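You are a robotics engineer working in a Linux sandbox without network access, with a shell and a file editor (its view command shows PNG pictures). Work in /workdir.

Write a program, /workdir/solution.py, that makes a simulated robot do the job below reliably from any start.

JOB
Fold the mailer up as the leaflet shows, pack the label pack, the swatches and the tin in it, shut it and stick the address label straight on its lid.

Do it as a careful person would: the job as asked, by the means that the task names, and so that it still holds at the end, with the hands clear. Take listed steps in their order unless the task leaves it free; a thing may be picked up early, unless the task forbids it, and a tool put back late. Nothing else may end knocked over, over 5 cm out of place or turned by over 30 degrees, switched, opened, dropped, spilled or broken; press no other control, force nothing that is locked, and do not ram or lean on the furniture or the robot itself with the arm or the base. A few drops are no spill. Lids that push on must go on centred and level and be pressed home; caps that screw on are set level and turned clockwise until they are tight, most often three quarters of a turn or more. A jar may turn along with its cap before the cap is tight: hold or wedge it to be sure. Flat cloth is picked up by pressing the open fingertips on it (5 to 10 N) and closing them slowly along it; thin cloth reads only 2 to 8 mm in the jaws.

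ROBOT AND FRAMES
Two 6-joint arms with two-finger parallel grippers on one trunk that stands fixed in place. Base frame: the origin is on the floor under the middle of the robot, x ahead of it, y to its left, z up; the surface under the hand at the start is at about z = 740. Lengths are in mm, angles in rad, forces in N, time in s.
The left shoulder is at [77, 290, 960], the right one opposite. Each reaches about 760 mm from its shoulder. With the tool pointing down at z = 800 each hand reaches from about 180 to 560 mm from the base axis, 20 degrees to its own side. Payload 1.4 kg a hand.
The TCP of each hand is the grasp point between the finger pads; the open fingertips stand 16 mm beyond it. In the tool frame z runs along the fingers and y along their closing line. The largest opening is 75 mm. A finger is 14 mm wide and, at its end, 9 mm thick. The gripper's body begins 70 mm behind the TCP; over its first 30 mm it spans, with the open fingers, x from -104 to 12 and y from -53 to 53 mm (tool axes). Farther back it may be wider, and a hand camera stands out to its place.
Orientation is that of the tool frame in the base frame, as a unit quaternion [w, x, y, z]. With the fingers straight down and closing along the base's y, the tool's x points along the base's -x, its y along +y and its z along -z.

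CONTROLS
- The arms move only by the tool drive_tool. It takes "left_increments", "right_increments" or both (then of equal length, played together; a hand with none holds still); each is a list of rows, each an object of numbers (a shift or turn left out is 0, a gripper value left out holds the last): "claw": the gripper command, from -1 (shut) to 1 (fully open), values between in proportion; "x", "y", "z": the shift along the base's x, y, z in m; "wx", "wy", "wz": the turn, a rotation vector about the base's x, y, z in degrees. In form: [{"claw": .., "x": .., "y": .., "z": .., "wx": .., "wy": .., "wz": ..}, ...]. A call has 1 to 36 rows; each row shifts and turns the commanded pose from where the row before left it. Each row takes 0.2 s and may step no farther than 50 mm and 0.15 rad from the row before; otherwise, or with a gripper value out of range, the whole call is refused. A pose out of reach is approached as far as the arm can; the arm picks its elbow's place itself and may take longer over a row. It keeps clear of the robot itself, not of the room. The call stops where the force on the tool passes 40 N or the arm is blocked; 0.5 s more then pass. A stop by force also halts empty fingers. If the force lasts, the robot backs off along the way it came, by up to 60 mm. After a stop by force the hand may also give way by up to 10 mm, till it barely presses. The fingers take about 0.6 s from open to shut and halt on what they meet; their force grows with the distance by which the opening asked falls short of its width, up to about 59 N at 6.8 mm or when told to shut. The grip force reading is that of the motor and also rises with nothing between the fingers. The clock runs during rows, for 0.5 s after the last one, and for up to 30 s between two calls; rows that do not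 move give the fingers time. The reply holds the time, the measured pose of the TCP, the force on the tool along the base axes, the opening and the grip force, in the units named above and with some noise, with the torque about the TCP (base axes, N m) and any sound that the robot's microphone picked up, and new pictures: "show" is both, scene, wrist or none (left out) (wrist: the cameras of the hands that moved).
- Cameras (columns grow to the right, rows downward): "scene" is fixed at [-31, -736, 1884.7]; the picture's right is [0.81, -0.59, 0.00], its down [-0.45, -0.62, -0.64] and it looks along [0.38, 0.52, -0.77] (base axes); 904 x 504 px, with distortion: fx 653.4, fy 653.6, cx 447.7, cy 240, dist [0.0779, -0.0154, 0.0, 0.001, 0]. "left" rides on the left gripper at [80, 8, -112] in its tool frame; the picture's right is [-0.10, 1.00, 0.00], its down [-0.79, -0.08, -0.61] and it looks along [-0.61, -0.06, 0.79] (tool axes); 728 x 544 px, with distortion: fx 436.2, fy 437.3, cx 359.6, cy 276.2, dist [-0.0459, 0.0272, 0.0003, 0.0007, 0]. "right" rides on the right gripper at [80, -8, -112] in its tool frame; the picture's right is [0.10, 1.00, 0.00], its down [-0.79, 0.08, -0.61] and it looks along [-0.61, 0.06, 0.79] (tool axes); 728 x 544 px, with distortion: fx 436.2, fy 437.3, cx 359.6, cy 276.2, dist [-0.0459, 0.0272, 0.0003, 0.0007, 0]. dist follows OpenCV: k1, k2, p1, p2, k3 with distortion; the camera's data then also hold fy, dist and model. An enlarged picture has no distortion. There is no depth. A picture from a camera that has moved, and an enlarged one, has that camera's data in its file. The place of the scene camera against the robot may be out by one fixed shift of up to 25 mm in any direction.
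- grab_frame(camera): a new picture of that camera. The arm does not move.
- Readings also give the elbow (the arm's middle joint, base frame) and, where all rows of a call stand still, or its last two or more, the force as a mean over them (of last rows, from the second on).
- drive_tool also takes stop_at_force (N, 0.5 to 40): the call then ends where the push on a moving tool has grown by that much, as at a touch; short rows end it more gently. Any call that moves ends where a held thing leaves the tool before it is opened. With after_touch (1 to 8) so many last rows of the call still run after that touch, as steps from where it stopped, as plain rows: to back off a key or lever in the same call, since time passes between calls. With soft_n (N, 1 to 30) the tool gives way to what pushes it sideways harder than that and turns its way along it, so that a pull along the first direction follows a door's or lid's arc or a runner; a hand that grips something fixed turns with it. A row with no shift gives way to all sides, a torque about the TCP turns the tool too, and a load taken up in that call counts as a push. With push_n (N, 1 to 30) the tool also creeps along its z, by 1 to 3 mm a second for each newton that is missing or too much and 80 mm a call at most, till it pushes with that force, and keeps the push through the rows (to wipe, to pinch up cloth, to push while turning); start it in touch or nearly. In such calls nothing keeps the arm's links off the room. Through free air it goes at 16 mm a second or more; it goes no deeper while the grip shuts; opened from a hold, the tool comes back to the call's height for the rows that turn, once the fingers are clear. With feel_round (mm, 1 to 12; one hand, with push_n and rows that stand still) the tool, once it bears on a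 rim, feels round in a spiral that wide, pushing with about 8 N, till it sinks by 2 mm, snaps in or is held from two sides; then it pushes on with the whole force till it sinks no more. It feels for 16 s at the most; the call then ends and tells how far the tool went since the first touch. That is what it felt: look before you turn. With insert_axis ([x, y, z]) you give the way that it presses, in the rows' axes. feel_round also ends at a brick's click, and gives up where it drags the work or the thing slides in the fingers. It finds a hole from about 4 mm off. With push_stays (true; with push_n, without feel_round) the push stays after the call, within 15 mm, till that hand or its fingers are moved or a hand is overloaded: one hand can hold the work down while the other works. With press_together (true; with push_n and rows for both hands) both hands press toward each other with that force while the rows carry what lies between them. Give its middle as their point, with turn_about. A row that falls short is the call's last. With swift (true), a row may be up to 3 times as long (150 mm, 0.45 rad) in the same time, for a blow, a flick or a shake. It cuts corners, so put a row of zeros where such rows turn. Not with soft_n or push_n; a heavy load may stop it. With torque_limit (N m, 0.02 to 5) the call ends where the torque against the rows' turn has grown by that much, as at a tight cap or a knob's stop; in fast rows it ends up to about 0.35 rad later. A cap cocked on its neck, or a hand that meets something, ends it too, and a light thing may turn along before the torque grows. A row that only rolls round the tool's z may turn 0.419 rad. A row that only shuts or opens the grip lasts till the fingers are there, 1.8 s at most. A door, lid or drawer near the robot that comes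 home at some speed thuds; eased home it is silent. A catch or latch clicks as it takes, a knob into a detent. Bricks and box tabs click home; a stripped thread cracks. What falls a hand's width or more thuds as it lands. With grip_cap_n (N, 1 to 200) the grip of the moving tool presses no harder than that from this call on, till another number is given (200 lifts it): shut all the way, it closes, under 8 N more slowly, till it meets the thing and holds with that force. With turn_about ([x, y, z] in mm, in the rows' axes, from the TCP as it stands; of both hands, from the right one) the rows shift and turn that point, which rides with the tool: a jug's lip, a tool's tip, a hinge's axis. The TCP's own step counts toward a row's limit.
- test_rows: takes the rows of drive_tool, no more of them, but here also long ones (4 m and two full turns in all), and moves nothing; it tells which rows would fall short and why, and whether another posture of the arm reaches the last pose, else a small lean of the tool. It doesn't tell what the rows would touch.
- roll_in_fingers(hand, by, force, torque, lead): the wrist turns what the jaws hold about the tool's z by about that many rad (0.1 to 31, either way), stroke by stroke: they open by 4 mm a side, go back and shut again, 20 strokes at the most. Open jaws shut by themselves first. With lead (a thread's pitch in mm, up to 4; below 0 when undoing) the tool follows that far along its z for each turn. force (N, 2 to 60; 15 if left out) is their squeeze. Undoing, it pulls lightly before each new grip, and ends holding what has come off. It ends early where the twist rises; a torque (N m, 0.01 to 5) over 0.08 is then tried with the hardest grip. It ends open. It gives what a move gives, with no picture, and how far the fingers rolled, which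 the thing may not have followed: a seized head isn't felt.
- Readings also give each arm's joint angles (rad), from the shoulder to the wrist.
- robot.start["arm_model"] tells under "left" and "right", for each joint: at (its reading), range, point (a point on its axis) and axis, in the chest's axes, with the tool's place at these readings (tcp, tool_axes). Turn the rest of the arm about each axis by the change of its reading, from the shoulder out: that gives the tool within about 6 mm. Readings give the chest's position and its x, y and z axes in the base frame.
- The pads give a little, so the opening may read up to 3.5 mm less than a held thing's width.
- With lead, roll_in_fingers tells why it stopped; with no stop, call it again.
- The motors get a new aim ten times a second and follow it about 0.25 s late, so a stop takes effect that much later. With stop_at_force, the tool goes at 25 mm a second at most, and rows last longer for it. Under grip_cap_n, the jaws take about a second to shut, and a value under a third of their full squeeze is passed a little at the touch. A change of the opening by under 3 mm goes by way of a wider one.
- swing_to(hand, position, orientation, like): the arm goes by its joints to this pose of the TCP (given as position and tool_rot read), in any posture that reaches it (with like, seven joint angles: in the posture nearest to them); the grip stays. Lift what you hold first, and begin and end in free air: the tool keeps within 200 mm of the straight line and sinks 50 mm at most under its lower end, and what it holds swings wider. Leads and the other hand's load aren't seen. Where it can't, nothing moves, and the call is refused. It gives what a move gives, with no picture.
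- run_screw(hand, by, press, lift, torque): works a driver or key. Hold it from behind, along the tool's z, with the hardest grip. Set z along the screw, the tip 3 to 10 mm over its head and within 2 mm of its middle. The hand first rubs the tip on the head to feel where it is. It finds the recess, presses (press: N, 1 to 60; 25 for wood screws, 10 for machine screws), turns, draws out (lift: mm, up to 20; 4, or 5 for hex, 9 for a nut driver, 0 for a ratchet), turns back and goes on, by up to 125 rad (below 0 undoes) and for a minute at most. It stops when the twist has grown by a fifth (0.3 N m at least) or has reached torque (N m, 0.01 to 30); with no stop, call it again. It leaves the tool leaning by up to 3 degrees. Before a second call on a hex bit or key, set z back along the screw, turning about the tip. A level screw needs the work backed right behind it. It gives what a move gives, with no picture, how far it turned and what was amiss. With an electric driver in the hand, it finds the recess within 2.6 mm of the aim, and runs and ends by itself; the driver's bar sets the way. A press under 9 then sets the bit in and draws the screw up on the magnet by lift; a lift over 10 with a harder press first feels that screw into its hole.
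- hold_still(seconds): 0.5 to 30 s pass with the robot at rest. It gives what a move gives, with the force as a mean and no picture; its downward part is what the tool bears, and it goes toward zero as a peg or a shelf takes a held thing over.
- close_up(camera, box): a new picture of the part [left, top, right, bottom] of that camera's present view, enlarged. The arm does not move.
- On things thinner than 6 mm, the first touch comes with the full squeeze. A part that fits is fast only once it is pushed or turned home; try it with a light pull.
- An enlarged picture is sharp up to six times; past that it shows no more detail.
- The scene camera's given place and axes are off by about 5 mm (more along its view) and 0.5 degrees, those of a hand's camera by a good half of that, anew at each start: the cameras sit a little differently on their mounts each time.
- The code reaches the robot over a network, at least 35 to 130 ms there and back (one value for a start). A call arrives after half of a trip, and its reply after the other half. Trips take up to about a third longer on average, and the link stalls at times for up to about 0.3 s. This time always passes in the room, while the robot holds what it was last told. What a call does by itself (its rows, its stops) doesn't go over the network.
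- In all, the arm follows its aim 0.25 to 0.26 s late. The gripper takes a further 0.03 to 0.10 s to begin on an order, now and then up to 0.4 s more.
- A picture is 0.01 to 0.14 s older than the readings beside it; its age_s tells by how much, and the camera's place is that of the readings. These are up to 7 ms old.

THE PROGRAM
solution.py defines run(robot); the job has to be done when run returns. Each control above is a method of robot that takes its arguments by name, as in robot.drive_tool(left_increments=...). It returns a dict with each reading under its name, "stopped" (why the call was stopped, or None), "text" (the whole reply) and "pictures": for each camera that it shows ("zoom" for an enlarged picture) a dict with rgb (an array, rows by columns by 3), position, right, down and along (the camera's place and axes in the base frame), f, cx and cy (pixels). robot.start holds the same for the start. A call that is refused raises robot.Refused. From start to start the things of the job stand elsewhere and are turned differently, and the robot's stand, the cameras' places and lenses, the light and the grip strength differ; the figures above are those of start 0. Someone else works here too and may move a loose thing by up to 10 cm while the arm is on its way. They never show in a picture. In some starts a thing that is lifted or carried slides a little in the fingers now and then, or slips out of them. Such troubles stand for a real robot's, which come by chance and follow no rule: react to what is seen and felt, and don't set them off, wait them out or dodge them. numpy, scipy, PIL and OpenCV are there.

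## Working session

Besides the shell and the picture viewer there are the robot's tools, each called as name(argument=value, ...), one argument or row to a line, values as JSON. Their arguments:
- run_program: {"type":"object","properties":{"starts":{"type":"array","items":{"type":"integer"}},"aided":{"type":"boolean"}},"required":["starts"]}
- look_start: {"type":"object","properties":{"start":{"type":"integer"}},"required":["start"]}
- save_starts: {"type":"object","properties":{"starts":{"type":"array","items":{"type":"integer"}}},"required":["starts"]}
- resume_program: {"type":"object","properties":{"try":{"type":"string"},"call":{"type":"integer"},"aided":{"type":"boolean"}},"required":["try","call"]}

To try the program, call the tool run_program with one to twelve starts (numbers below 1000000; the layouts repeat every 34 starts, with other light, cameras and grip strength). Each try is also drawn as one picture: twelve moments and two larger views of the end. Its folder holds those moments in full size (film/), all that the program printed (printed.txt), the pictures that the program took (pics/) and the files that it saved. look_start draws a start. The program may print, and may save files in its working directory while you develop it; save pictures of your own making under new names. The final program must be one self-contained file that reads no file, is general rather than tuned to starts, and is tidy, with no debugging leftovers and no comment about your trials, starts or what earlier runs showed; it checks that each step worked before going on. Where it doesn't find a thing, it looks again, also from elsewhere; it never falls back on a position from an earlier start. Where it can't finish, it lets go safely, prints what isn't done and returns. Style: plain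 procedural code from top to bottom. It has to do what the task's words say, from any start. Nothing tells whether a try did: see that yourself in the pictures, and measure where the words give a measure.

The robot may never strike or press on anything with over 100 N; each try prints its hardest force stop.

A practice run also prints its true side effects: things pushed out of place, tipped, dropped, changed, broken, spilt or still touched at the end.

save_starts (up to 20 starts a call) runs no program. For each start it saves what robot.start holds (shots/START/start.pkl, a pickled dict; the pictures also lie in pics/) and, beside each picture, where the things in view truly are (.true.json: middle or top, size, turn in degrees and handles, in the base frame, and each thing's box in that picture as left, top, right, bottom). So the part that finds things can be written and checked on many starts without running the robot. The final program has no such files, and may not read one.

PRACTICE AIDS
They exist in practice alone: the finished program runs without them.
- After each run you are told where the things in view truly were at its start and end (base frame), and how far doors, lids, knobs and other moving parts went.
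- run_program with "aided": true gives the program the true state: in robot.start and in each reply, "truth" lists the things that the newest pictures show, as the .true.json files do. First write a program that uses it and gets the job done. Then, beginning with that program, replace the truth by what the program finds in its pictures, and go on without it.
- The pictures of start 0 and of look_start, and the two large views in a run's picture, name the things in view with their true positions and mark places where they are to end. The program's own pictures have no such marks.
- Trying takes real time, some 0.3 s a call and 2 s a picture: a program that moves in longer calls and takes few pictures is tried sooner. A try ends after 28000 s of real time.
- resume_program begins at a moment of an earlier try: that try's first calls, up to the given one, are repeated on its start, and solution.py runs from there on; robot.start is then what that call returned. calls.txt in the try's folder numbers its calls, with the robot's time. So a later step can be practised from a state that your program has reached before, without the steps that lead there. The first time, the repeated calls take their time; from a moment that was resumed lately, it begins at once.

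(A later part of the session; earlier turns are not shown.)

```bash
cd /workdir && cat src/a_core.py src/b_card.py
```

```text
import re
from types import SimpleNamespace

import cv2
import numpy as np
from scipy.optimize import least_squares
from scipy.spatial.transform import Rotation

# Lengths are in mm and forces in N. Angles given by hand are in degrees.
TABLE = 740.0
CARD = 3.0
HANDS = ("left", "right")
X, Y, Z = np.eye(3)


class Trouble(Exception):
    """A step that cannot be finished."""


class Stopped(Trouble):
    """A move that the robot broke off."""


# ---------------------------------------------------------------- geometry

def rotation(vector):
    return cv2.Rodrigues(np.asarray(vector, float))[0]


def rotation_vector(matrix):
    return Rotation.from_matrix(matrix).as_rotvec()


def frame(matrix=np.eye(3), point=(0, 0, 0)):
    result = np.eye(4)
    result[:3, :3] = matrix
    result[:3, 3] = point
    return result


def shift(x=0.0, y=0.0, z=0.0):
    return frame(point=(x, y, z))


def turn(axis, degrees, point=(0, 0, 0)):
    matrix = rotation(unit(axis) * np.radians(degrees))
    return frame(matrix, np.asarray(point, float) - matrix @ point)


def flat(x, y, yaw, z=TABLE):
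    return shift(x, y, z) @ turn(Z, yaw)


def yaw_of(pose):
    return np.degrees(np.arctan2(pose[1, 0], pose[0, 0]))


def wrap(degrees):
    return (degrees + 180) % 360 - 180


def unit(vector):
    return np.asarray(vector, float) / np.linalg.norm(vector)


def inverse(pose):
    return frame(pose[:3, :3].T, -pose[:3, :3].T @ pose[:3, 3])


def carry(pose, points):
    return np.asarray(points, float) @ pose[:3, :3].T + pose[:3, 3]


def difference(goal, pose):
    return np.r_[goal[:3, 3] - pose[:3, 3], rotation_vector(goal[:3, :3] @ pose[:3, :3].T)]


def between(first, second, part):
    step = difference(second, first) * part
    return frame(rotation(step[3:]) @ first[:3, :3], first[:3, 3] + step[:3])


# ---------------------------------------------------------------- arms

JOINTS = [0, 1, 3, 4, 5, 6]
TIP = 16.0
STIFFNESS = np.array([80, 80, 80, 10, 10, 10.0])
PLAY = np.array([3.5, 2.0, 1.3, 3.0, 4.2, 4.0]) / 1000
FRICTION = np.array([[5, 26, 17, 22, 15, 18], [5, 22, 16, 22, 15, 18]]) / 1000
SAG = np.array([0, 0.6, 4.0, 4.5, 6.0, 0]) / 1000
ERROR_SPREAD = np.array([0.02, 0.02, 0.025, 0.035, 0.035, 0.06] + [0.008, 0.016, 0.008] + [4.0] * 3
                        + [0.005] * 3 + [3.0] * 3 + [0.0025] * 3 + [0.005] * 3)


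def make_arm(start, name):
    model = start["arm_model"][name]
    chest = np.array([0, 0, round(start["chest position"][2])])
    axes = np.array(model["axis"])[JOINTS]
    arm = SimpleNamespace(
        name=name, side=1 if name == "left" else -1,
        zero=np.array(model["at"])[JOINTS], limits=np.array(model["range"])[JOINTS],
        points=np.array(model["point"])[JOINTS] + chest,
        axes=axes / np.linalg.norm(axes, axis=1)[:, None],
        tool=frame(Rotation.from_matrix(np.array(model["tool_axes"]).T).as_matrix(),
                   np.array(model["tcp"]) + chest),
        error=np.zeros(len(ERROR_SPREAD)), lag=np.zeros(6), friction=FRICTION.copy(), opening=75.0,
        push=np.zeros(3), touch=TIP * Z, resting=0)
    arm.joints = arm.zero.copy()
    arm.lens = inverse(read_pose(start, name)) @ camera_pose(start["pictures"][name])
    return arm


def read_pose(reply, name):
    w, x, y, z = reply[name + "_tool_rot"]
    return frame(Rotation.from_quat([x, y, z, w]).as_matrix(), reply[name + "_position"])


def chain(arm, joints):
    """The tool's pose by the robot's own model, with each joint's axis and a point on it."""
    matrix, offset = np.eye(3), np.zeros(3)
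    axes, points = np.empty((6, 3)), np.empty((6, 3))
    for i in range(6):
        axes[i], points[i] = matrix @ arm.axes[i], matrix @ arm.points[i] + offset
        matrix = matrix @ rotation(arm.axes[i] * (joints[i] - arm.zero[i]))
        offset = points[i] - matrix @ arm.points[i]
    return frame(matrix, offset) @ arm.tool, axes, points


def jacobian(pose, axes, points):
    return np.vstack([np.cross(axes, pose[:3, 3] - points).T, axes.T])


def weight_torques(pose, axes, points):
    middles = np.array([points[0], (points[1] + points[2]) / 2, (points[2] + points[3]) / 2,
                        points[4], points[4], (2 * points[5] + pose[:3, 3]) / 3])
    weights = np.array([0, 1.3, 1.0, 0.8, 0, 0.8]) * 9.8e-3
    levers = (np.cumsum((middles * weights[:, None])[::-1], 0)[::-1]
              - points * np.cumsum(weights[::-1])[::-1, None])
    return axes[:, 1] * levers[:, 0] - axes[:, 0] * levers[:, 1]


def true_pose(arm, joints, lag, error=None):
    """Where the tool really is: the motors' angles with offsets, play and sag, on a leaning base."""
    error = arm.error if error is None else error
    bent = joints + error[:6] - (PLAY + error[18:]) * lag + SAG * weight_torques(*chain(arm, joints))
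    lean = rotation(error[6:9])
    return frame(lean, arm.points[0] - lean @ arm.points[0] + error[9:12]) @ chain(arm, bent)[0]


def solve(arm, goal, seed, lag=None):
    """Joint angles for a pose (by the true model if lag is given) and how far they fall short."""
    scale = np.array([1, 1, 1, 200, 200, 200.0])
    joints = np.array(seed, float)
    for _ in range(40):
        links = chain(arm, joints)
        miss = difference(goal, links[0] if lag is None else true_pose(arm, joints, lag)) * scale
        if np.abs(miss).max() < 0.05:
            break
        slope = jacobian(*links) * scale[:, None]
        step = np.linalg.solve(slope.T @ slope + 9 * np.eye(6), slope.T @ miss)
        joints = np.clip(joints + step * min(1, 0.4 / (np.abs(step).max() + 1e-9)), *arm.limits.T)
    return joints, np.linalg.norm(miss)


def take_readings(job, reply):
    job.reply = reply
    for arm in job.arms:
        if arm.name + "_position" in reply:
            before = arm.joints
            arm.joints = solve(arm, read_pose(reply, arm.name),
                               np.array(reply[arm.name + "_joint angles"])[JOINTS])[0]
            arm.moved = arm.joints - before
            arm.width = reply[arm.name + "_width"]
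            arm.force = np.array(reply[arm.name + "_wrist_force"])
            arm.pose = true_pose(arm, arm.joints, arm.lag)


def reset_command(job, arm):
    """Set the arm's commanded pose to where it stands, so that the command is known."""
    pose = chain(arm, arm.joints)[0]
    x, y, z, w = Rotation.from_matrix(pose[:3, :3]).as_quat()
    arm.command = arm.joints.copy()
    take_readings(job, job.robot.swing_to(hand=arm.name, position=pose[:3, 3].tolist(),
                                          orientation=[float(w), float(x), float(y), float(z)]))


def take_over(job, arm):
    reset_command(job, arm)
    arm.aim, arm.goal, arm.push, arm.touch = arm.command.copy(), arm.pose, np.zeros(3), TIP * Z


def point(pose, opening=None, push=None, speed=None):
    """A waypoint: the tool's pose, the opening, the force to press with and the speed to it."""
    return SimpleNamespace(pose=pose, opening=opening, push=push, speed=speed)


def plan_steps(arms, paths, speed):
    """Cut the arms' paths into rows of equal number: (pose, opening, push) for each."""
    states = [(arm.goal, arm.opening, arm.push) for arm in arms]
    steps = [[] for _ in arms]
    for stage in range(max(len(path) for path in paths)):
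        goals, count = [], 1
        for (pose, opening, push), path in zip(states, paths):
            way = path[stage] if stage < len(path) else point(pose, push=push)
            way = way if isinstance(way, SimpleNamespace) else point(way)
            goal = (way.pose, opening if way.opening is None else way.opening,
                    np.zeros(3) if way.push is None else np.asarray(way.push, float))
            gap = difference(goal[0], pose)
            length = max(np.linalg.norm(gap[:3]), 260 * np.linalg.norm(gap[3:]))
            count = max(count, int(np.ceil(length / (0.2 * (way.speed or speed)) - 0.05)))
            goals.append(goal)
        for rows, state, goal in zip(steps, states, goals):
            for part in np.arange(1, count + 1) / count:
                rows.append((between(state[0], goal[0], part), goal[1], state[2] + (goal[2] - state[2]) * part))
        states = goals
    return steps


def joint_commands(arm, steps):
    """Commands that lead each joint by its friction, and by the torque for the wanted push."""
    commands = []
    for pose, opening, push in steps:
        joints, short = solve(arm, pose, arm.aim, arm.lag)
        if short > 6:
            raise Trouble(f"the {arm.name} hand cannot reach {np.round(pose[:3, 3])}")
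        arm.lag = np.clip(arm.lag + (joints - arm.aim) / 0.003, -1, 1)
        arm.aim = solve(arm, pose, joints, arm.lag)[0]
        arm.resting = arm.resting + 1 if np.allclose(pose, arm.goal) and not push.any() else 0
        arm.goal, arm.opening, arm.push = pose, opening, push
        commands.append((np.clip(arm.aim + lead_of(arm) * (0.3 if arm.resting else 1), *arm.limits.T), opening))
    return commands


def lead_of(arm):
    pose, axes, points = chain(arm, arm.aim)
    torque = np.cross(axes, carry(pose, arm.touch) - points) @ arm.push / 1000
    return arm.lag * np.where(arm.lag > 0, arm.friction[1], arm.friction[0]) + torque / STIFFNESS


def rows_for(arms, stages):
    """Rows of drive_tool for each arm, and for each row the stage that it belongs to."""
    rows, owners = [[] for _ in arms], []
    starts = [chain(arm, arm.command)[0] for arm in arms]
    for number, stage in enumerate(stages):
        ends = [chain(arm, joints)[0] for arm, (joints, _) in zip(arms, stage)]
        gaps = [difference(end, start) for end, start in zip(ends, starts)]
        count = int(max(max(np.linalg.norm(gap[:3]) / 49, np.linalg.norm(gap[3:]) / 0.148) for gap in gaps)) + 1
        if len(owners) + count > 36:
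            break
        for own, gap, (_, opening) in zip(rows, gaps, stage):
            values = np.r_[gap[:3] / 1000, np.degrees(gap[3:])] / count
            row = dict(zip(("x", "y", "z", "wx", "wy", "wz"), values.tolist()))
            own += [dict(row, claw=float(np.clip(opening / 37.5 - 1, -1, 1)))] * count
        owners += [number] * count
        starts = ends
    return rows, owners


def send(job, arms, commands, **options):
    """Play joint commands. Card that is being folded may lose touch with the jaws, which breaks
    a call off; the move then goes on from there. A stop makes both arms drop their commands."""
    stages = list(zip(*commands))
    while stages:
        rows, owners = rows_for(arms, stages)
        reply = job.robot.drive_tool(**{arm.name + "_increments": own for arm, own in zip(arms, rows)}, **options)
        take_readings(job, reply)
        job.clicks += reply["text"].count("click")
        lost = re.search(r"row (\d+).*held thing left", reply["stopped"] or "")
        if lost:
            idle = [arm for arm in job.arms if all(arm is not busy for busy in arms)]
            held = [(arm.command, arm.opening) for arm in idle]
            for arm in job.arms:
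                reset_command(job, arm)
            stages = [(*stage, *held) for stage in stages[owners[int(lost.group(1)) - 1]:]]
            arms = [*arms, *idle]
        elif reply["stopped"] or "out of reach" in reply["text"]:
            for arm in job.arms:
                take_over(job, arm)
            raise Stopped("the arm was stopped: " + (reply["stopped"] or "it could not go on"))
        else:
            for arm, (joints, _) in zip(arms, stages[owners[-1]]):
                arm.command = joints
            stages = stages[owners[-1] + 1:]


def move(job, *pairs, speed=120, within=None, **options):
    """Move arms along their paths together: move(job, arm, path, other arm, its path)."""
    arms = pairs[0::2]
    paths = [path if isinstance(path, list) else [path] for path in pairs[1::2]]
    steps = plan_steps(arms, paths, speed)
    send(job, arms, [joint_commands(arm, own) for arm, own in zip(arms, steps)], **options)
    for _ in range(4 if within else 0):
        off = [arm for arm in arms if not arm.push.any() and np.linalg.norm(arm.force) < 7
               and np.linalg.norm(carry(arm.goal, TIP * Z) - carry(arm.pose, TIP * Z)) > within]
        if not off:
            break
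        send(job, off, [[(trim(arm), arm.opening)] for arm in off])


def trim(arm):
    """A command that takes up what the joints still lack."""
    lack = arm.aim - arm.joints
    needed = np.abs(lack) > np.array([0.0012, 0.0012, 0.0015, 0.0025, 0.003, 0.006])
    onward = np.sign(lack) * arm.lag > 0.9
    band = np.where(lack > 0, arm.friction[1], arm.friction[0])
    command = np.where(onward, arm.command + lack, arm.aim + np.sign(lack) * band * 0.8)
    arm.lag = np.where(needed, np.sign(lack), arm.lag)
    arm.aim = solve(arm, arm.goal, arm.aim, arm.lag)[0]
    return np.clip(np.where(needed, command, 0.8 * arm.command + 0.2 * arm.joints), *arm.limits.T)


def swing(job, *pairs, speed=0.55):
    """Move arms by their joints through free air: swing(job, arm, pose, other arm, its pose)."""
    arms, goals = pairs[0::2], pairs[1::2]
    ends = [solve(arm, goal, posture(arm, goal), arm.lag)[0] for arm, goal in zip(arms, goals)]
    count = max(int(np.abs(end - arm.aim).max() / (0.2 * speed)) + 1 for arm, end in zip(arms, ends))
    paths = [[true_pose(arm, arm.aim + (end - arm.aim) * k / count, arm.lag) for k in range(1, count)] + [goal]
             for arm, end, goal in zip(arms, ends, goals)]
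    move(job, *(item for pair in zip(arms, paths) for item in pair), speed=400)


def posture(arm, goal):
    """A plain elbow-up posture to begin the search for a far pose from."""
    wrist = carry(goal, [-44, 0, -167]) - arm.points[0]
    heading = np.arctan2(wrist[1], wrist[0])
    roll = wrap(np.degrees(np.arctan2(-goal[0, 1], goal[1, 1]) - heading))
    return np.array([-arm.side * heading, 0.6, 1.5, 1.0, 1.57, np.radians(np.clip(roll, -110, 110)) * arm.side])


def hand(place, heading=0.0, lean=(0, 0, 0), grip=(0, 0, TIP)):
    """The tool's pose with its point `grip` at `place`. The fingers point down, the camera looks
    toward `heading`, and then the hand leans toward the direction of `lean` by its length in degrees."""
    pose = turn(Z, heading) @ frame(np.diag([-1.0, 1, -1]))
    if np.any(lean):
        pose = turn(np.cross(Z, lean), np.linalg.norm(lean)) @ pose
    return shift(*place) @ pose @ shift(*-np.asarray(grip, float))


# ---------------------------------------------------------------- the mailer

def mirrored(half):
    return half + [(-x, y) for x, y in half[::-1]]


def make_panels():
    """Each panel's parent, the way it points when flat, its crease's distance and its outline.
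    The mailer's x runs along its long side and its y toward the lid."""
    panels = {
        "base": (None, Y, 0, mirrored([(98.3, -59), (98.3, 59)])),
        "front": ("base", -Y, 59, mirrored([(0.1, -110.8), (5, -112.2), (9, -116.2), (11, -121.6),
                                            (95, -121.6), (95, -59)])),
        "back": ("base", Y, 59, mirrored([(95, 59), (95, 122)])),
        "lid": ("back", Y, 122, mirrored([(87.3, 122), (87.3, 236.4)])),
        "tuck": ("lid", Y, 236.4, mirrored([(82.2, 236.4), (82.2, 271.3), (80.5, 278.3), (75.5, 286.3),
                                            (68, 290.8), (60, 292.6)]))}
    ear = [(95, 62.2), (145.4, 62.2), (149.3, 66), (149.3, 103.7), (124.6, 117.5), (95, 119.8)]
    wing = [(87.3, 124.6), (95, 125.6), (104, 129.6), (114, 136.7), (122, 146.2), (132, 159.3),
            (140.4, 172.6), (140.4, 210.6), (87.3, 229.4)]
    inner = [(168.1, -55.8), (228.2, -53), (228.2, -42), (231, -40), (231, -22), (228.2, -20)]
    for side in (-1, 1):
        for name, parent, crease, outline in (
                ("front ear", "front", 95, [(x, -y) for x, y in ear[::-1]]),
                ("back ear", "back", 95, ear),
                ("wing", "lid", 87.3, wing),
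                ("outer", "base", 98.3, [(98.3, -59), (103, -60.2), (161.3, -60.2), (161.3, 60.2),
                                         (103, 60.2), (98.3, 59)]),
                ("top", ("outer", side), 161.3, [(161.3, -56), (168.1, -55.8), (168.1, 55.8), (161.3, 56)]),
                ("inner", ("top", side), 168.1, inner + [(x, -y) for x, y in inner[::-1]])):
            panels[name, side] = (parent, side * X, crease, [(side * x, y) for x, y in outline[::side]])
    return {name: SimpleNamespace(parent=parent, out=out, crease=crease, outline=np.array(outline, float))
            for name, (parent, out, crease, outline) in panels.items()}


PANELS = make_panels()


def panel_pose(name, angles):
    """How a panel has moved from where it lay in the flat blank, for these angles of the creases."""
    panel = PANELS[name]
    if panel.parent is None:
        return np.eye(4)
    fold = turn(np.cross(panel.out, Z), angles.get(name, 0), panel.out * panel.crease + Z * CARD / 2)
    return panel_pose(panel.parent, angles) @ fold
```

```bash
cd /workdir && cat src/b_vis.py src/b_wthings.py
```

```text
# ---------------------------------------------------------------- pictures

CUBE = np.array([(x, y, z) for x in (-0.5, 0.5) for y in (-0.5, 0.5) for z in (-0.5, 0.5)])


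def camera_pose(picture):
    axes = np.array([picture["right"], picture["down"], picture["along"]]).T
    return frame(Rotation.from_matrix(axes).as_matrix(), picture["position"])


def project(picture, camera, points):
    local = (points - camera[:3, 3]) @ camera[:3, :3]
    depth = np.maximum(local[..., 2], 1e-3)
    x, y = np.clip(local[..., 0] / depth, -3, 3), np.clip(local[..., 1] / depth, -3, 3)
    if "dist" in picture:
        k1, k2, p1, p2, k3 = picture["dist"]
        r = np.minimum(x * x + y * y, 1.5)
        gain = 1 + k1 * r + k2 * r ** 2 + k3 * r ** 3
        x, y = (x * gain + 2 * p1 * x * y + p2 * (r + 2 * x * x),
                y * gain + p1 * (r + 2 * y * y) + 2 * p2 * x * y)
    return np.stack([picture["f"] * x + picture["cx"],
                     picture.get("fy", picture["f"]) * y + picture["cy"]], -1)


def sample(image, pixels, outside=np.nan):
    pixels = pixels.astype(np.float32)
    return cv2.remap(image, pixels[..., 0], pixels[..., 1], cv2.INTER_LINEAR,
                     borderMode=cv2.BORDER_CONSTANT, borderValue=(outside,) * 3)


def yellowness(rgb):
    rgb = rgb.astype(np.float32)
    return np.minimum(rgb[..., 0], rgb[..., 1] * 1.15) - rgb[..., 2]


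def gripper_blocks(opening):
    """Convex blocks that hold the fingers and the plate that carries them, in the tool's frame."""
    finger = [(7, 16, 3), (-7, 16, 3), (7, -12, 8.5), (-32, -12, 8.5), (7, -35, 15), (-52, -35, 15)]
    root = [(7, -35, 15), (-52, -35, 15), (7, -64, 23), (-104, -55, 23), (-104, -64, 23)]
    blocks = [np.array([(x, side * (opening / 2 + t), z) for x, z, thick in part for t in (0, thick)])
              for side in (-1, 1) for part in (finger, root)]
    half = max(47, opening / 2 + 23)
    return blocks + [np.array([(x, y, z) for x in (-104, 10) for y in (-half, half) for z in (-58, -90)])]


def paint_hull(mask, pixels):
    cv2.fillConvexPoly(mask, cv2.convexHull(np.round(pixels).astype(np.int32)), 1)


def grown(mask, margin):
    return cv2.dilate(mask.astype(np.uint8), np.ones((2 * margin + 1,) * 2, np.uint8)) > 0


def arms_in_picture(job, picture, camera):
    """The part of a hand's picture that the grippers and the arms may cover."""
    mask = np.zeros(picture["rgb"].shape[:2], np.uint8)
    for arm in job.arms:
        joints = chain(arm, arm.joints)[2]
        wrist, lens, roll = carry(arm.pose, [(-44, 0, -167), (82, 0, -120), (-44, 0, -110)])
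        links = [(joints[1], joints[2], 55), (joints[2], joints[3], 55), (joints[3], wrist, 55),
                 (wrist, wrist, 90), (wrist, roll, 38), (roll, lens, 24)]
        for first, second, radius in links if np.linalg.norm(lens - camera[:3, 3]) > 30 else []:
            for place in np.linspace(first, second, 9):
                ball = place + radius * 1.15 * np.vstack([np.eye(3), -np.eye(3), CUBE * 1.15])
                if carry(inverse(camera), ball)[:, 2].min() > 5:
                    paint_hull(mask, project(picture, camera, ball))
        for block in gripper_blocks(arm.width):
            if carry(inverse(camera) @ arm.pose, block)[:, 2].max() > 5:
                paint_hull(mask, project(picture, camera, carry(arm.pose, block)))
    return grown(mask, 7)


def lens_of(arm, error=None):
    error = arm.error if error is None else error
    return frame(rotation(error[12:15]), error[15:18]) @ arm.lens


def camera_of(view):
    return true_pose(view.arm, view.joints, view.lag) @ lens_of(view.arm)


def hand_view(job, arm):
    picture = job.robot.grab_frame(camera=arm.name)["pictures"][arm.name]
    arm.joints = solve(arm, camera_pose(picture) @ inverse(arm.lens), arm.joints)[0]
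    arm.pose = true_pose(arm, arm.joints, arm.lag)
    view = SimpleNamespace(picture=picture, arm=arm, joints=arm.joints, lag=arm.lag, tints=tints(picture["rgb"]))
    view.camera = camera_of(view)
    view.hidden = arms_in_picture(job, picture, view.camera)
    return view


def look(job, *arms):
    """Views from these hands, once they have come to rest."""
    take_readings(job, job.robot.hold_still(seconds=0.8))
    return [hand_view(job, arm) for arm in arms]


def tints(rgb):
    """How much each pixel is of a colour, whatever the exposure."""
    red, green, blue = cv2.GaussianBlur(rgb.astype(np.float32), (0, 0), 0.7).transpose(2, 0, 1)
    return {"warm": (np.minimum(red, 1.15 * green) - blue) / (red + 25), "orange": (red - green) / (red + 25),
            "blue": (blue - green) / (blue + 25), "green": (green - np.maximum(red, blue)) / (green + 25),
            "white": np.minimum(np.minimum(red, green), blue) / 255}


def floor_plan(step):
    """Points of the table's plane in front of the robot; rows run along x and columns along y."""
    x, y = np.meshgrid(np.arange(0, 900, step), np.arange(-700, 700, step), indexing="ij")
    return np.stack([x, y, np.full(x.shape, TABLE)], -1)


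def plan_cell(points, step):
    return np.round((np.asarray(points)[..., 1::-1] + (700, 0)) / step).astype(np.int32)


def from_above(view, image, step):
    """An image of a view laid on the table's plane, with NaN where the view doesn't show the plane."""
    rays = floor_plan(step) - view.camera[:3, 3]
    image = np.where(view.hidden, np.nan, image).astype(np.float32)
    result = sample(image, project(view.picture, view.camera, floor_plan(step)))
    length = np.linalg.norm(rays, axis=-1)
    result[(rays @ view.camera[:3, 2] < 0.6 * length) | (rays[..., 2] > -0.3 * length)] = np.nan
    return result


# ---------------------------------------------------------------- the blank

# Half of the outline. The mailer's x runs along its long side, its y toward the lid.
HALF_OUTLINE = [
    (0, -110.8), (5, -112.2), (9, -116.2), (11, -121.6), (95, -121.6), (95, -119.8), (124.6, -117.5),
    (149.3, -103.7), (149.3, -66), (145.4, -62.2), (95.5, -62.2), (95.5, -59), (98.3, -59), (103, -60.2),
    (161.3, -60.2), (161.3, -56), (168, -55.8), (228.2, -53), (228.2, -42), (231, -40), (231, -22),
    (228.2, -20), (228.2, 20), (231, 22), (231, 40), (228.2, 42), (228.2, 53), (168, 55.8), (161.3, 56),
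    (161.3, 60.2), (103, 60.2), (98.3, 59), (95.5, 59), (95.5, 62.2), (145.4, 62.2), (149.3, 66),
    (149.3, 103.7), (124.6, 117.5), (95, 119.8), (95, 121.8), (87.3, 121.8), (87.3, 124.6), (95, 125.6),
    (104, 129.6), (114, 136.7), (122, 146.2), (132, 159.3), (140.4, 172.6), (140.4, 210.6), (87.3, 229.4),
    (87.3, 236.2), (82.2, 236.2), (82.2, 271.3), (80.5, 278.3), (75.5, 286.3), (68, 290.8), (60, 292.6)]
OUTLINE = np.array(HALF_OUTLINE + [(-x, y) for x, y in HALF_OUTLINE[:0:-1]], float)
SLOTS = [np.array([(x - 2.3, y - 12.3), (x - 2.3, y + 12.3), (x + 2.3, y + 12.3), (x + 2.3, y - 12.3)])
         for x in (-91.3, 91.3) for y in (-30.9, 30.9)]


def edge_points(polygons, height, step=4):
    points, directions = [], []
    for polygon in polygons:
        for a, b in zip(polygon, np.roll(polygon, -1, 0)):
            length = np.linalg.norm(b - a)
            if length > 7:
                for t in np.linspace(2.5 / length, 1 - 2.5 / length, max(1, int(length / step))):
                    points.append([*(a + (b - a) * t), height])
                    directions.append([*((b - a) / length), 0])
    return np.array(points), np.array(directions)


BLANK_EDGE = edge_points([OUTLINE] + SLOTS, CARD)


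def find_edges(view, score, camera, points, directions, reach, least=25):
    """For model points on an edge, the nearby place in the picture where the score drops across it."""
    pixels = project(view.picture, camera, points)
    along = project(view.picture, camera, points + directions * 0.5) - pixels
    along /= np.linalg.norm(along, axis=1)[:, None] + 1e-9
    normals = np.c_[-along[:, 1], along[:, 0]]
    offsets = np.arange(-reach - 1, reach + 1.01, 0.5)
    values = sample(score, pixels[:, None] + normals[:, None] * offsets[None, :, None])
    drops, offsets = np.nan_to_num(values[:, :-4] - values[:, 4:]), offsets[2:-2]
    best = np.argmax(np.minimum(drops, 1.8 * least) * (1 - 0.5 * np.abs(offsets) / reach) + drops * 0.05, 1)
    weights = (np.abs(offsets - offsets[best][:, None]) <= 2.1) * np.maximum(drops, 0) ** 2
    found = pixels + normals * ((weights * offsets).sum(1) / (weights.sum(1) + 1e-9))[:, None]
    visible = np.isfinite(values[:, values.shape[1] // 2])
    return found, normals, visible & (drops[np.arange(len(best)), best] > least), visible


def card_score(view):
    score = cv2.GaussianBlur(yellowness(view.picture["rgb"]), (0, 0), 0.7)
    score[view.hidden] = np.nan
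    return score


def see_blank(view, blank, reaches=(40, 30, 20, 12, 8, 5, 3, 3)):
    """Fit the flat blank's outline in one picture. Gives the camera's pose in the blank's frame,
    the weight of that fit, and the share of the outline in view that was found."""
    points, directions = BLANK_EDGE
    score, camera = card_score(view), inverse(blank) @ view.camera
    sizes = np.array([0.1] * 3 + [1e-4] * 3)

    def nudged(change):
        return camera @ frame(rotation(change[3:]), change[:3])

    for reach in reaches:
        found, normals, good, visible = find_edges(view, score, camera, points, directions, reach)
        if good.sum() < 40:
            return camera, np.zeros((6, 6)), 0.0
        for _ in range(3):
            pixels = project(view.picture, camera, points[good])
            miss = ((found[good] - pixels) * normals[good]).sum(1)
            slope = np.stack([((project(view.picture, nudged(change), points[good]) - pixels)
                               * normals[good]).sum(1) for change in np.diag(sizes)], 1) / sizes
            trust = 1 / (1 + (5 * miss / reach) ** 2)
            weight = slope.T @ (slope * trust[:, None])
            damping = np.diag([1e-2] * 3 + [1e3] * 3) * reach
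            camera = nudged(np.linalg.solve(weight + damping, slope.T @ (trust * miss)))
    return camera, weight, (np.abs(miss) < 1).sum() / visible.sum()


def note_blank(job, view):
    """Keep a hand's view of the blank for the calibration."""
    camera, weight, share = see_blank(view, job.box)
    if share < 0.5:
        return False
    spread = np.linalg.inv(weight + 1e-6 * np.eye(6)) + np.diag([0.5] * 3 + [0.002] * 3) ** 2
    job.sightings.append(SimpleNamespace(arm=view.arm, joints=view.joints, lag=view.lag, camera=camera,
                                         root=np.linalg.cholesky(np.linalg.inv(spread)).T,
                                         placing=len(job.placings) - 1))
    return True


def search_blank(views, step=6):
    """Where the blank's shape best covers the card that these views show."""
    plans = np.array([from_above(view, np.sign(view.tints["warm"] - 0.22), step) for view in views])
    plan = np.nansum(plans, 0) / np.maximum(np.isfinite(plans).sum(0), 1)
    plan = np.pad(plan.astype(np.float32), 50)
    found = []
    for yaw in range(0, 360, 3):
        shape = np.zeros((101, 101), np.float32)
        corners = carry(turn(Z, yaw), np.c_[OUTLINE, np.zeros(len(OUTLINE))])[:, 1::-1] / step + 50
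        cv2.fillPoly(shape, [np.round(corners * 16).astype(np.int32)], 1, shift=4)
        _, cover, _, (column, row) = cv2.minMaxLoc(cv2.matchTemplate(plan, shape, cv2.TM_CCORR))
        found.append((cover, *floor_plan(step)[row, column, :2], yaw))
    return flat(*max(found)[1:])


def learn_arms(job, views):
    """Find the blank in these views and fit the arms' errors to them."""
    job.sightings, job.placings = [], []
    for arm in job.arms:
        fits = [(view, search_blank([view])) for view in views
                if view.arm is arm and (view.tints["warm"] > 0.22).mean() > 0.08 and view.camera[2, 3] > 1000]
        fits = [(see_blank(view, blank), view, blank) for view, blank in fits]
        if not fits:
            return False
        _, view, job.box = max(fits, key=lambda fit: fit[0][2] * np.sqrt(fit[0][1][0, 0]))
        job.placings = job.placings or [np.array([*job.box[:2, 3], yaw_of(job.box)])]
        if not note_blank(job, view):
            return False
    for _ in range(3):
        misfit = calibrate(job)
        job.sightings = []
        for view in views:
            view.camera = camera_of(view)
            note_blank(job, view)
    misfit = calibrate(job)
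    for view in views:
        view.camera = camera_of(view)
    return misfit < 2.5 and all(sum(seen.arm is arm for seen in job.sightings) >= 5 for arm in job.arms)


def calibrate(job):
    """Fit both arms' errors and the blank's places to all sightings so far. Gives the misfit."""
    count = 2 * len(ERROR_SPREAD)

    def miss_of(seen, values):
        error = values[:count].reshape(2, -1)[HANDS.index(seen.arm.name)] * ERROR_SPREAD
        model = true_pose(seen.arm, seen.joints, seen.lag, error) @ lens_of(seen.arm, error)
        gap = inverse(flat(*values[count:].reshape(-1, 3)[seen.placing]) @ seen.camera) @ model
        return seen.root @ np.r_[gap[:3, 3], rotation_vector(gap[:3, :3])]

    values = np.r_[np.ravel([arm.error / ERROR_SPREAD for arm in job.arms]), np.ravel(job.placings)]
    for _ in range(3):
        weight = np.diag(np.r_[np.ones(count), np.full(len(values) - count, 1e-4)])
        pull, misses = np.r_[-values[:count], np.zeros(len(values) - count)], []
        for seen in job.sightings:
            own = np.r_[HANDS.index(seen.arm.name) * count // 2 + np.arange(count // 2),
                        count + 3 * seen.placing + np.arange(3)]
            miss = miss_of(seen, values)
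            slope = np.stack([miss_of(seen, values + nudge) - miss for nudge in np.eye(len(values))[own] / 100], 1) * 100
            misses.append(np.sqrt(np.mean(miss ** 2)))
            trust = min(1, 3 / misses[-1])
            weight[np.ix_(own, own)] += trust * slope.T @ slope
            pull[own] -= trust * slope.T @ miss
        values = values + np.linalg.solve(weight, pull)
    job.placings = list(values[count:].reshape(-1, 3))
    job.box = flat(*job.placings[-1])
    for arm, error in zip(job.arms, values[:count].reshape(2, -1)):
        arm.error = error * ERROR_SPREAD
        arm.pose = true_pose(arm, arm.joints, arm.lag)
        arm.goal = true_pose(arm, arm.aim, arm.lag)
    return np.median(misses)
# ---------------------------------------------------------------- the loose things

LABEL_SIZE = (60.0, 105.0, 0.0)
LABEL_HEIGHT = 815.0
RING = np.array([(np.cos(angle), np.sin(angle)) for angle in np.radians(np.arange(0, 360, 10))])
THINGS = {
    "label pack": SimpleNamespace(
        corners=(CUBE + Z / 2) * (80, 45, 16), width=45, height=TABLE,
        levels=[("warm", 0.25), ("orange", 0.12), ("orange", 0.2), ("orange", 0.27)]),
    "swatches": SimpleNamespace(
        corners=(CUBE + Z / 2) * (75, 42, 17), width=42, height=TABLE, levels=[("blue", 0.2), ("blue", 0.32)]),
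    "tin": SimpleNamespace(
        corners=np.array([(*spoke * 24.5, z) for spoke in RING for z in (0, 17)]), width=49, height=TABLE,
        levels=[("green", 0.05), ("green", 0.12)]),
    "address label": SimpleNamespace(
        corners=CUBE * LABEL_SIZE, width=0, height=LABEL_HEIGHT,
        levels=[("white", level) for level in (0.45, 0.55, 0.65, 0.75, 0.85, 0.93)])}


def point_on_plane(view, pixel, height):
    picture, camera = view.picture, view.camera
    ray = camera[:3, :3] @ [(pixel[0] - picture["cx"]) / picture["f"], (pixel[1] - picture["cy"]) / picture["f"], 1]
    return camera[:3, 3] + ray * (height - camera[2, 3]) / min(ray[2], -0.05)


def patches(view, levels, hidden):
    """The rims of the patches of a colour, and which of their points lie in plain view."""
    cut_off = grown(np.pad(hidden[1:-1, 1:-1], 1, constant_values=True), 3)
    for tint, level in levels:
        mask = ((view.tints[tint] > level) & ~hidden).astype(np.uint8)
        if tint == "white":
            mask = cv2.morphologyEx(mask, cv2.MORPH_CLOSE, np.ones((5, 5), np.uint8))
            mask = cv2.morphologyEx(mask, cv2.MORPH_OPEN, cv2.getStructuringElement(cv2.MORPH_ELLIPSE, (9, 9)))
        for rim in cv2.findContours(mask, cv2.RETR_EXTERNAL, cv2.CHAIN_APPROX_NONE)[0]:
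            if len(rim) > 70:
                yield rim[:, 0], ~cut_off[rim[:, 0, 1], rim[:, 0, 0]]


def fit_thing(view, corners, height, rim, plain):
    """Fit a convex thing that lies level to a patch. Gives its pose and a measure of doubt in mm."""
    middle = point_on_plane(view, rim.mean(0), height + corners[:, 2].mean())
    scale = np.linalg.norm(middle - view.camera[:3, 3]) / view.picture["f"]
    usable = plain[np.argmax(rim @ RING.T, 0)]
    extents = (rim @ RING.T).max(0) + 0.5

    def outline(values):
        return project(view.picture, view.camera, carry(flat(*values, height), corners))

    def misses(values):
        return ((outline(values) @ RING.T).max(0) - extents)[usable] * scale

    areas = [cv2.contourArea(cv2.convexHull(points.astype(np.float32))) for points in (rim, outline([*middle[:2], 0]))]
    if usable.mean() < 0.6 or not 0.55 < areas[0] / areas[1] < 1.5:
        return None, np.inf
    guess = min(([*middle[:2], yaw] for yaw in range(0, 180, 15)), key=lambda values: np.abs(misses(values)).sum())
    fit = least_squares(misses, guess, loss="soft_l1", max_nfev=15)
    return flat(*fit.x, height), np.sqrt(np.mean(fit.fun ** 2)) + 4 * (1 - usable.mean()) + scale


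def mailer_in_picture(job, view):
    mask = np.zeros(view.hidden.shape, np.uint8)
    for name, panel in PANELS.items():
        corners = np.array([(x, y, z) for x, y in panel.outline for z in (0, CARD)])
        paint_hull(mask, project(view.picture, view.camera, carry(job.box @ panel_pose(name, job.angles), corners)))
    return grown(mask, 3)


def find_thing(job, views, name, near=(450, 0), within=650, height=None):
    """The pose of a loose thing, or None. With a height it is looked for on the mailer, else beside it."""
    thing, found = THINGS[name], [(4.5, None)]
    for view in views:
        hidden = view.hidden | mailer_in_picture(job, view) if height is None else view.hidden
        for rim, plain in patches(view, thing.levels, hidden):
            place = point_on_plane(view, rim.mean(0), height or thing.height)
            if np.linalg.norm(place[:2] - np.asarray(near)[:2]) < within and place[0] < 790:
                pose, doubt = fit_thing(view, thing.corners, height or thing.height, rim, plain)
                found.append((doubt, pose))
    job.doubt = min(found, key=lambda fit: fit[0])[0]
    return min(found, key=lambda fit: fit[0])[1]


# ---------------------------------------------------------------- the room on the table

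STEP = 4


def map_table(job, views):
    """Which cells of the floor plan show the table's colour or the card, and where its front edge is."""
    blank = np.zeros(floor_plan(STEP).shape[:2], np.uint8)
    cv2.fillPoly(blank, [plan_cell(carry(job.box, np.c_[OUTLINE, np.zeros(len(OUTLINE))]), STEP)], 1)
    around = grown(blank, 12) & ~grown(blank, 3)
    votes, floor = np.zeros((2, *blank.shape)), np.zeros((2, *blank.shape))
    for arm in job.arms:
        own = [view for view in views if view.arm is arm]
        colours = np.array([[from_above(view, view.tints[tint], STEP) for tint in ("orange", "blue")] for view in own])
        usual = np.nanmedian(colours[:, :, around], axis=(0, 2))
        change = colours - usual[:, None, None]
        votes += [(np.linalg.norm(change, axis=1) < 0.07).sum(0), np.isfinite(change[:, 0]).sum(0)]
        floor += [(change[:, 1] > 0.15).sum(0), np.isfinite(change[:, 0]).sum(0)]
    table = cv2.medianBlur(((votes[0] > 0.3 * votes[1]) | grown(blank, 2)).astype(np.uint8), 5)
    middle = slice(*plan_cell([(0, -300), (0, 300)], STEP)[:, 0])
    rows = floor[0, :, middle].sum(1) - votes[0, :, middle].sum(1)
    return table, max(150, STEP * int(np.argmax(np.cumsum(rows[:450 // STEP])) + 1))
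```

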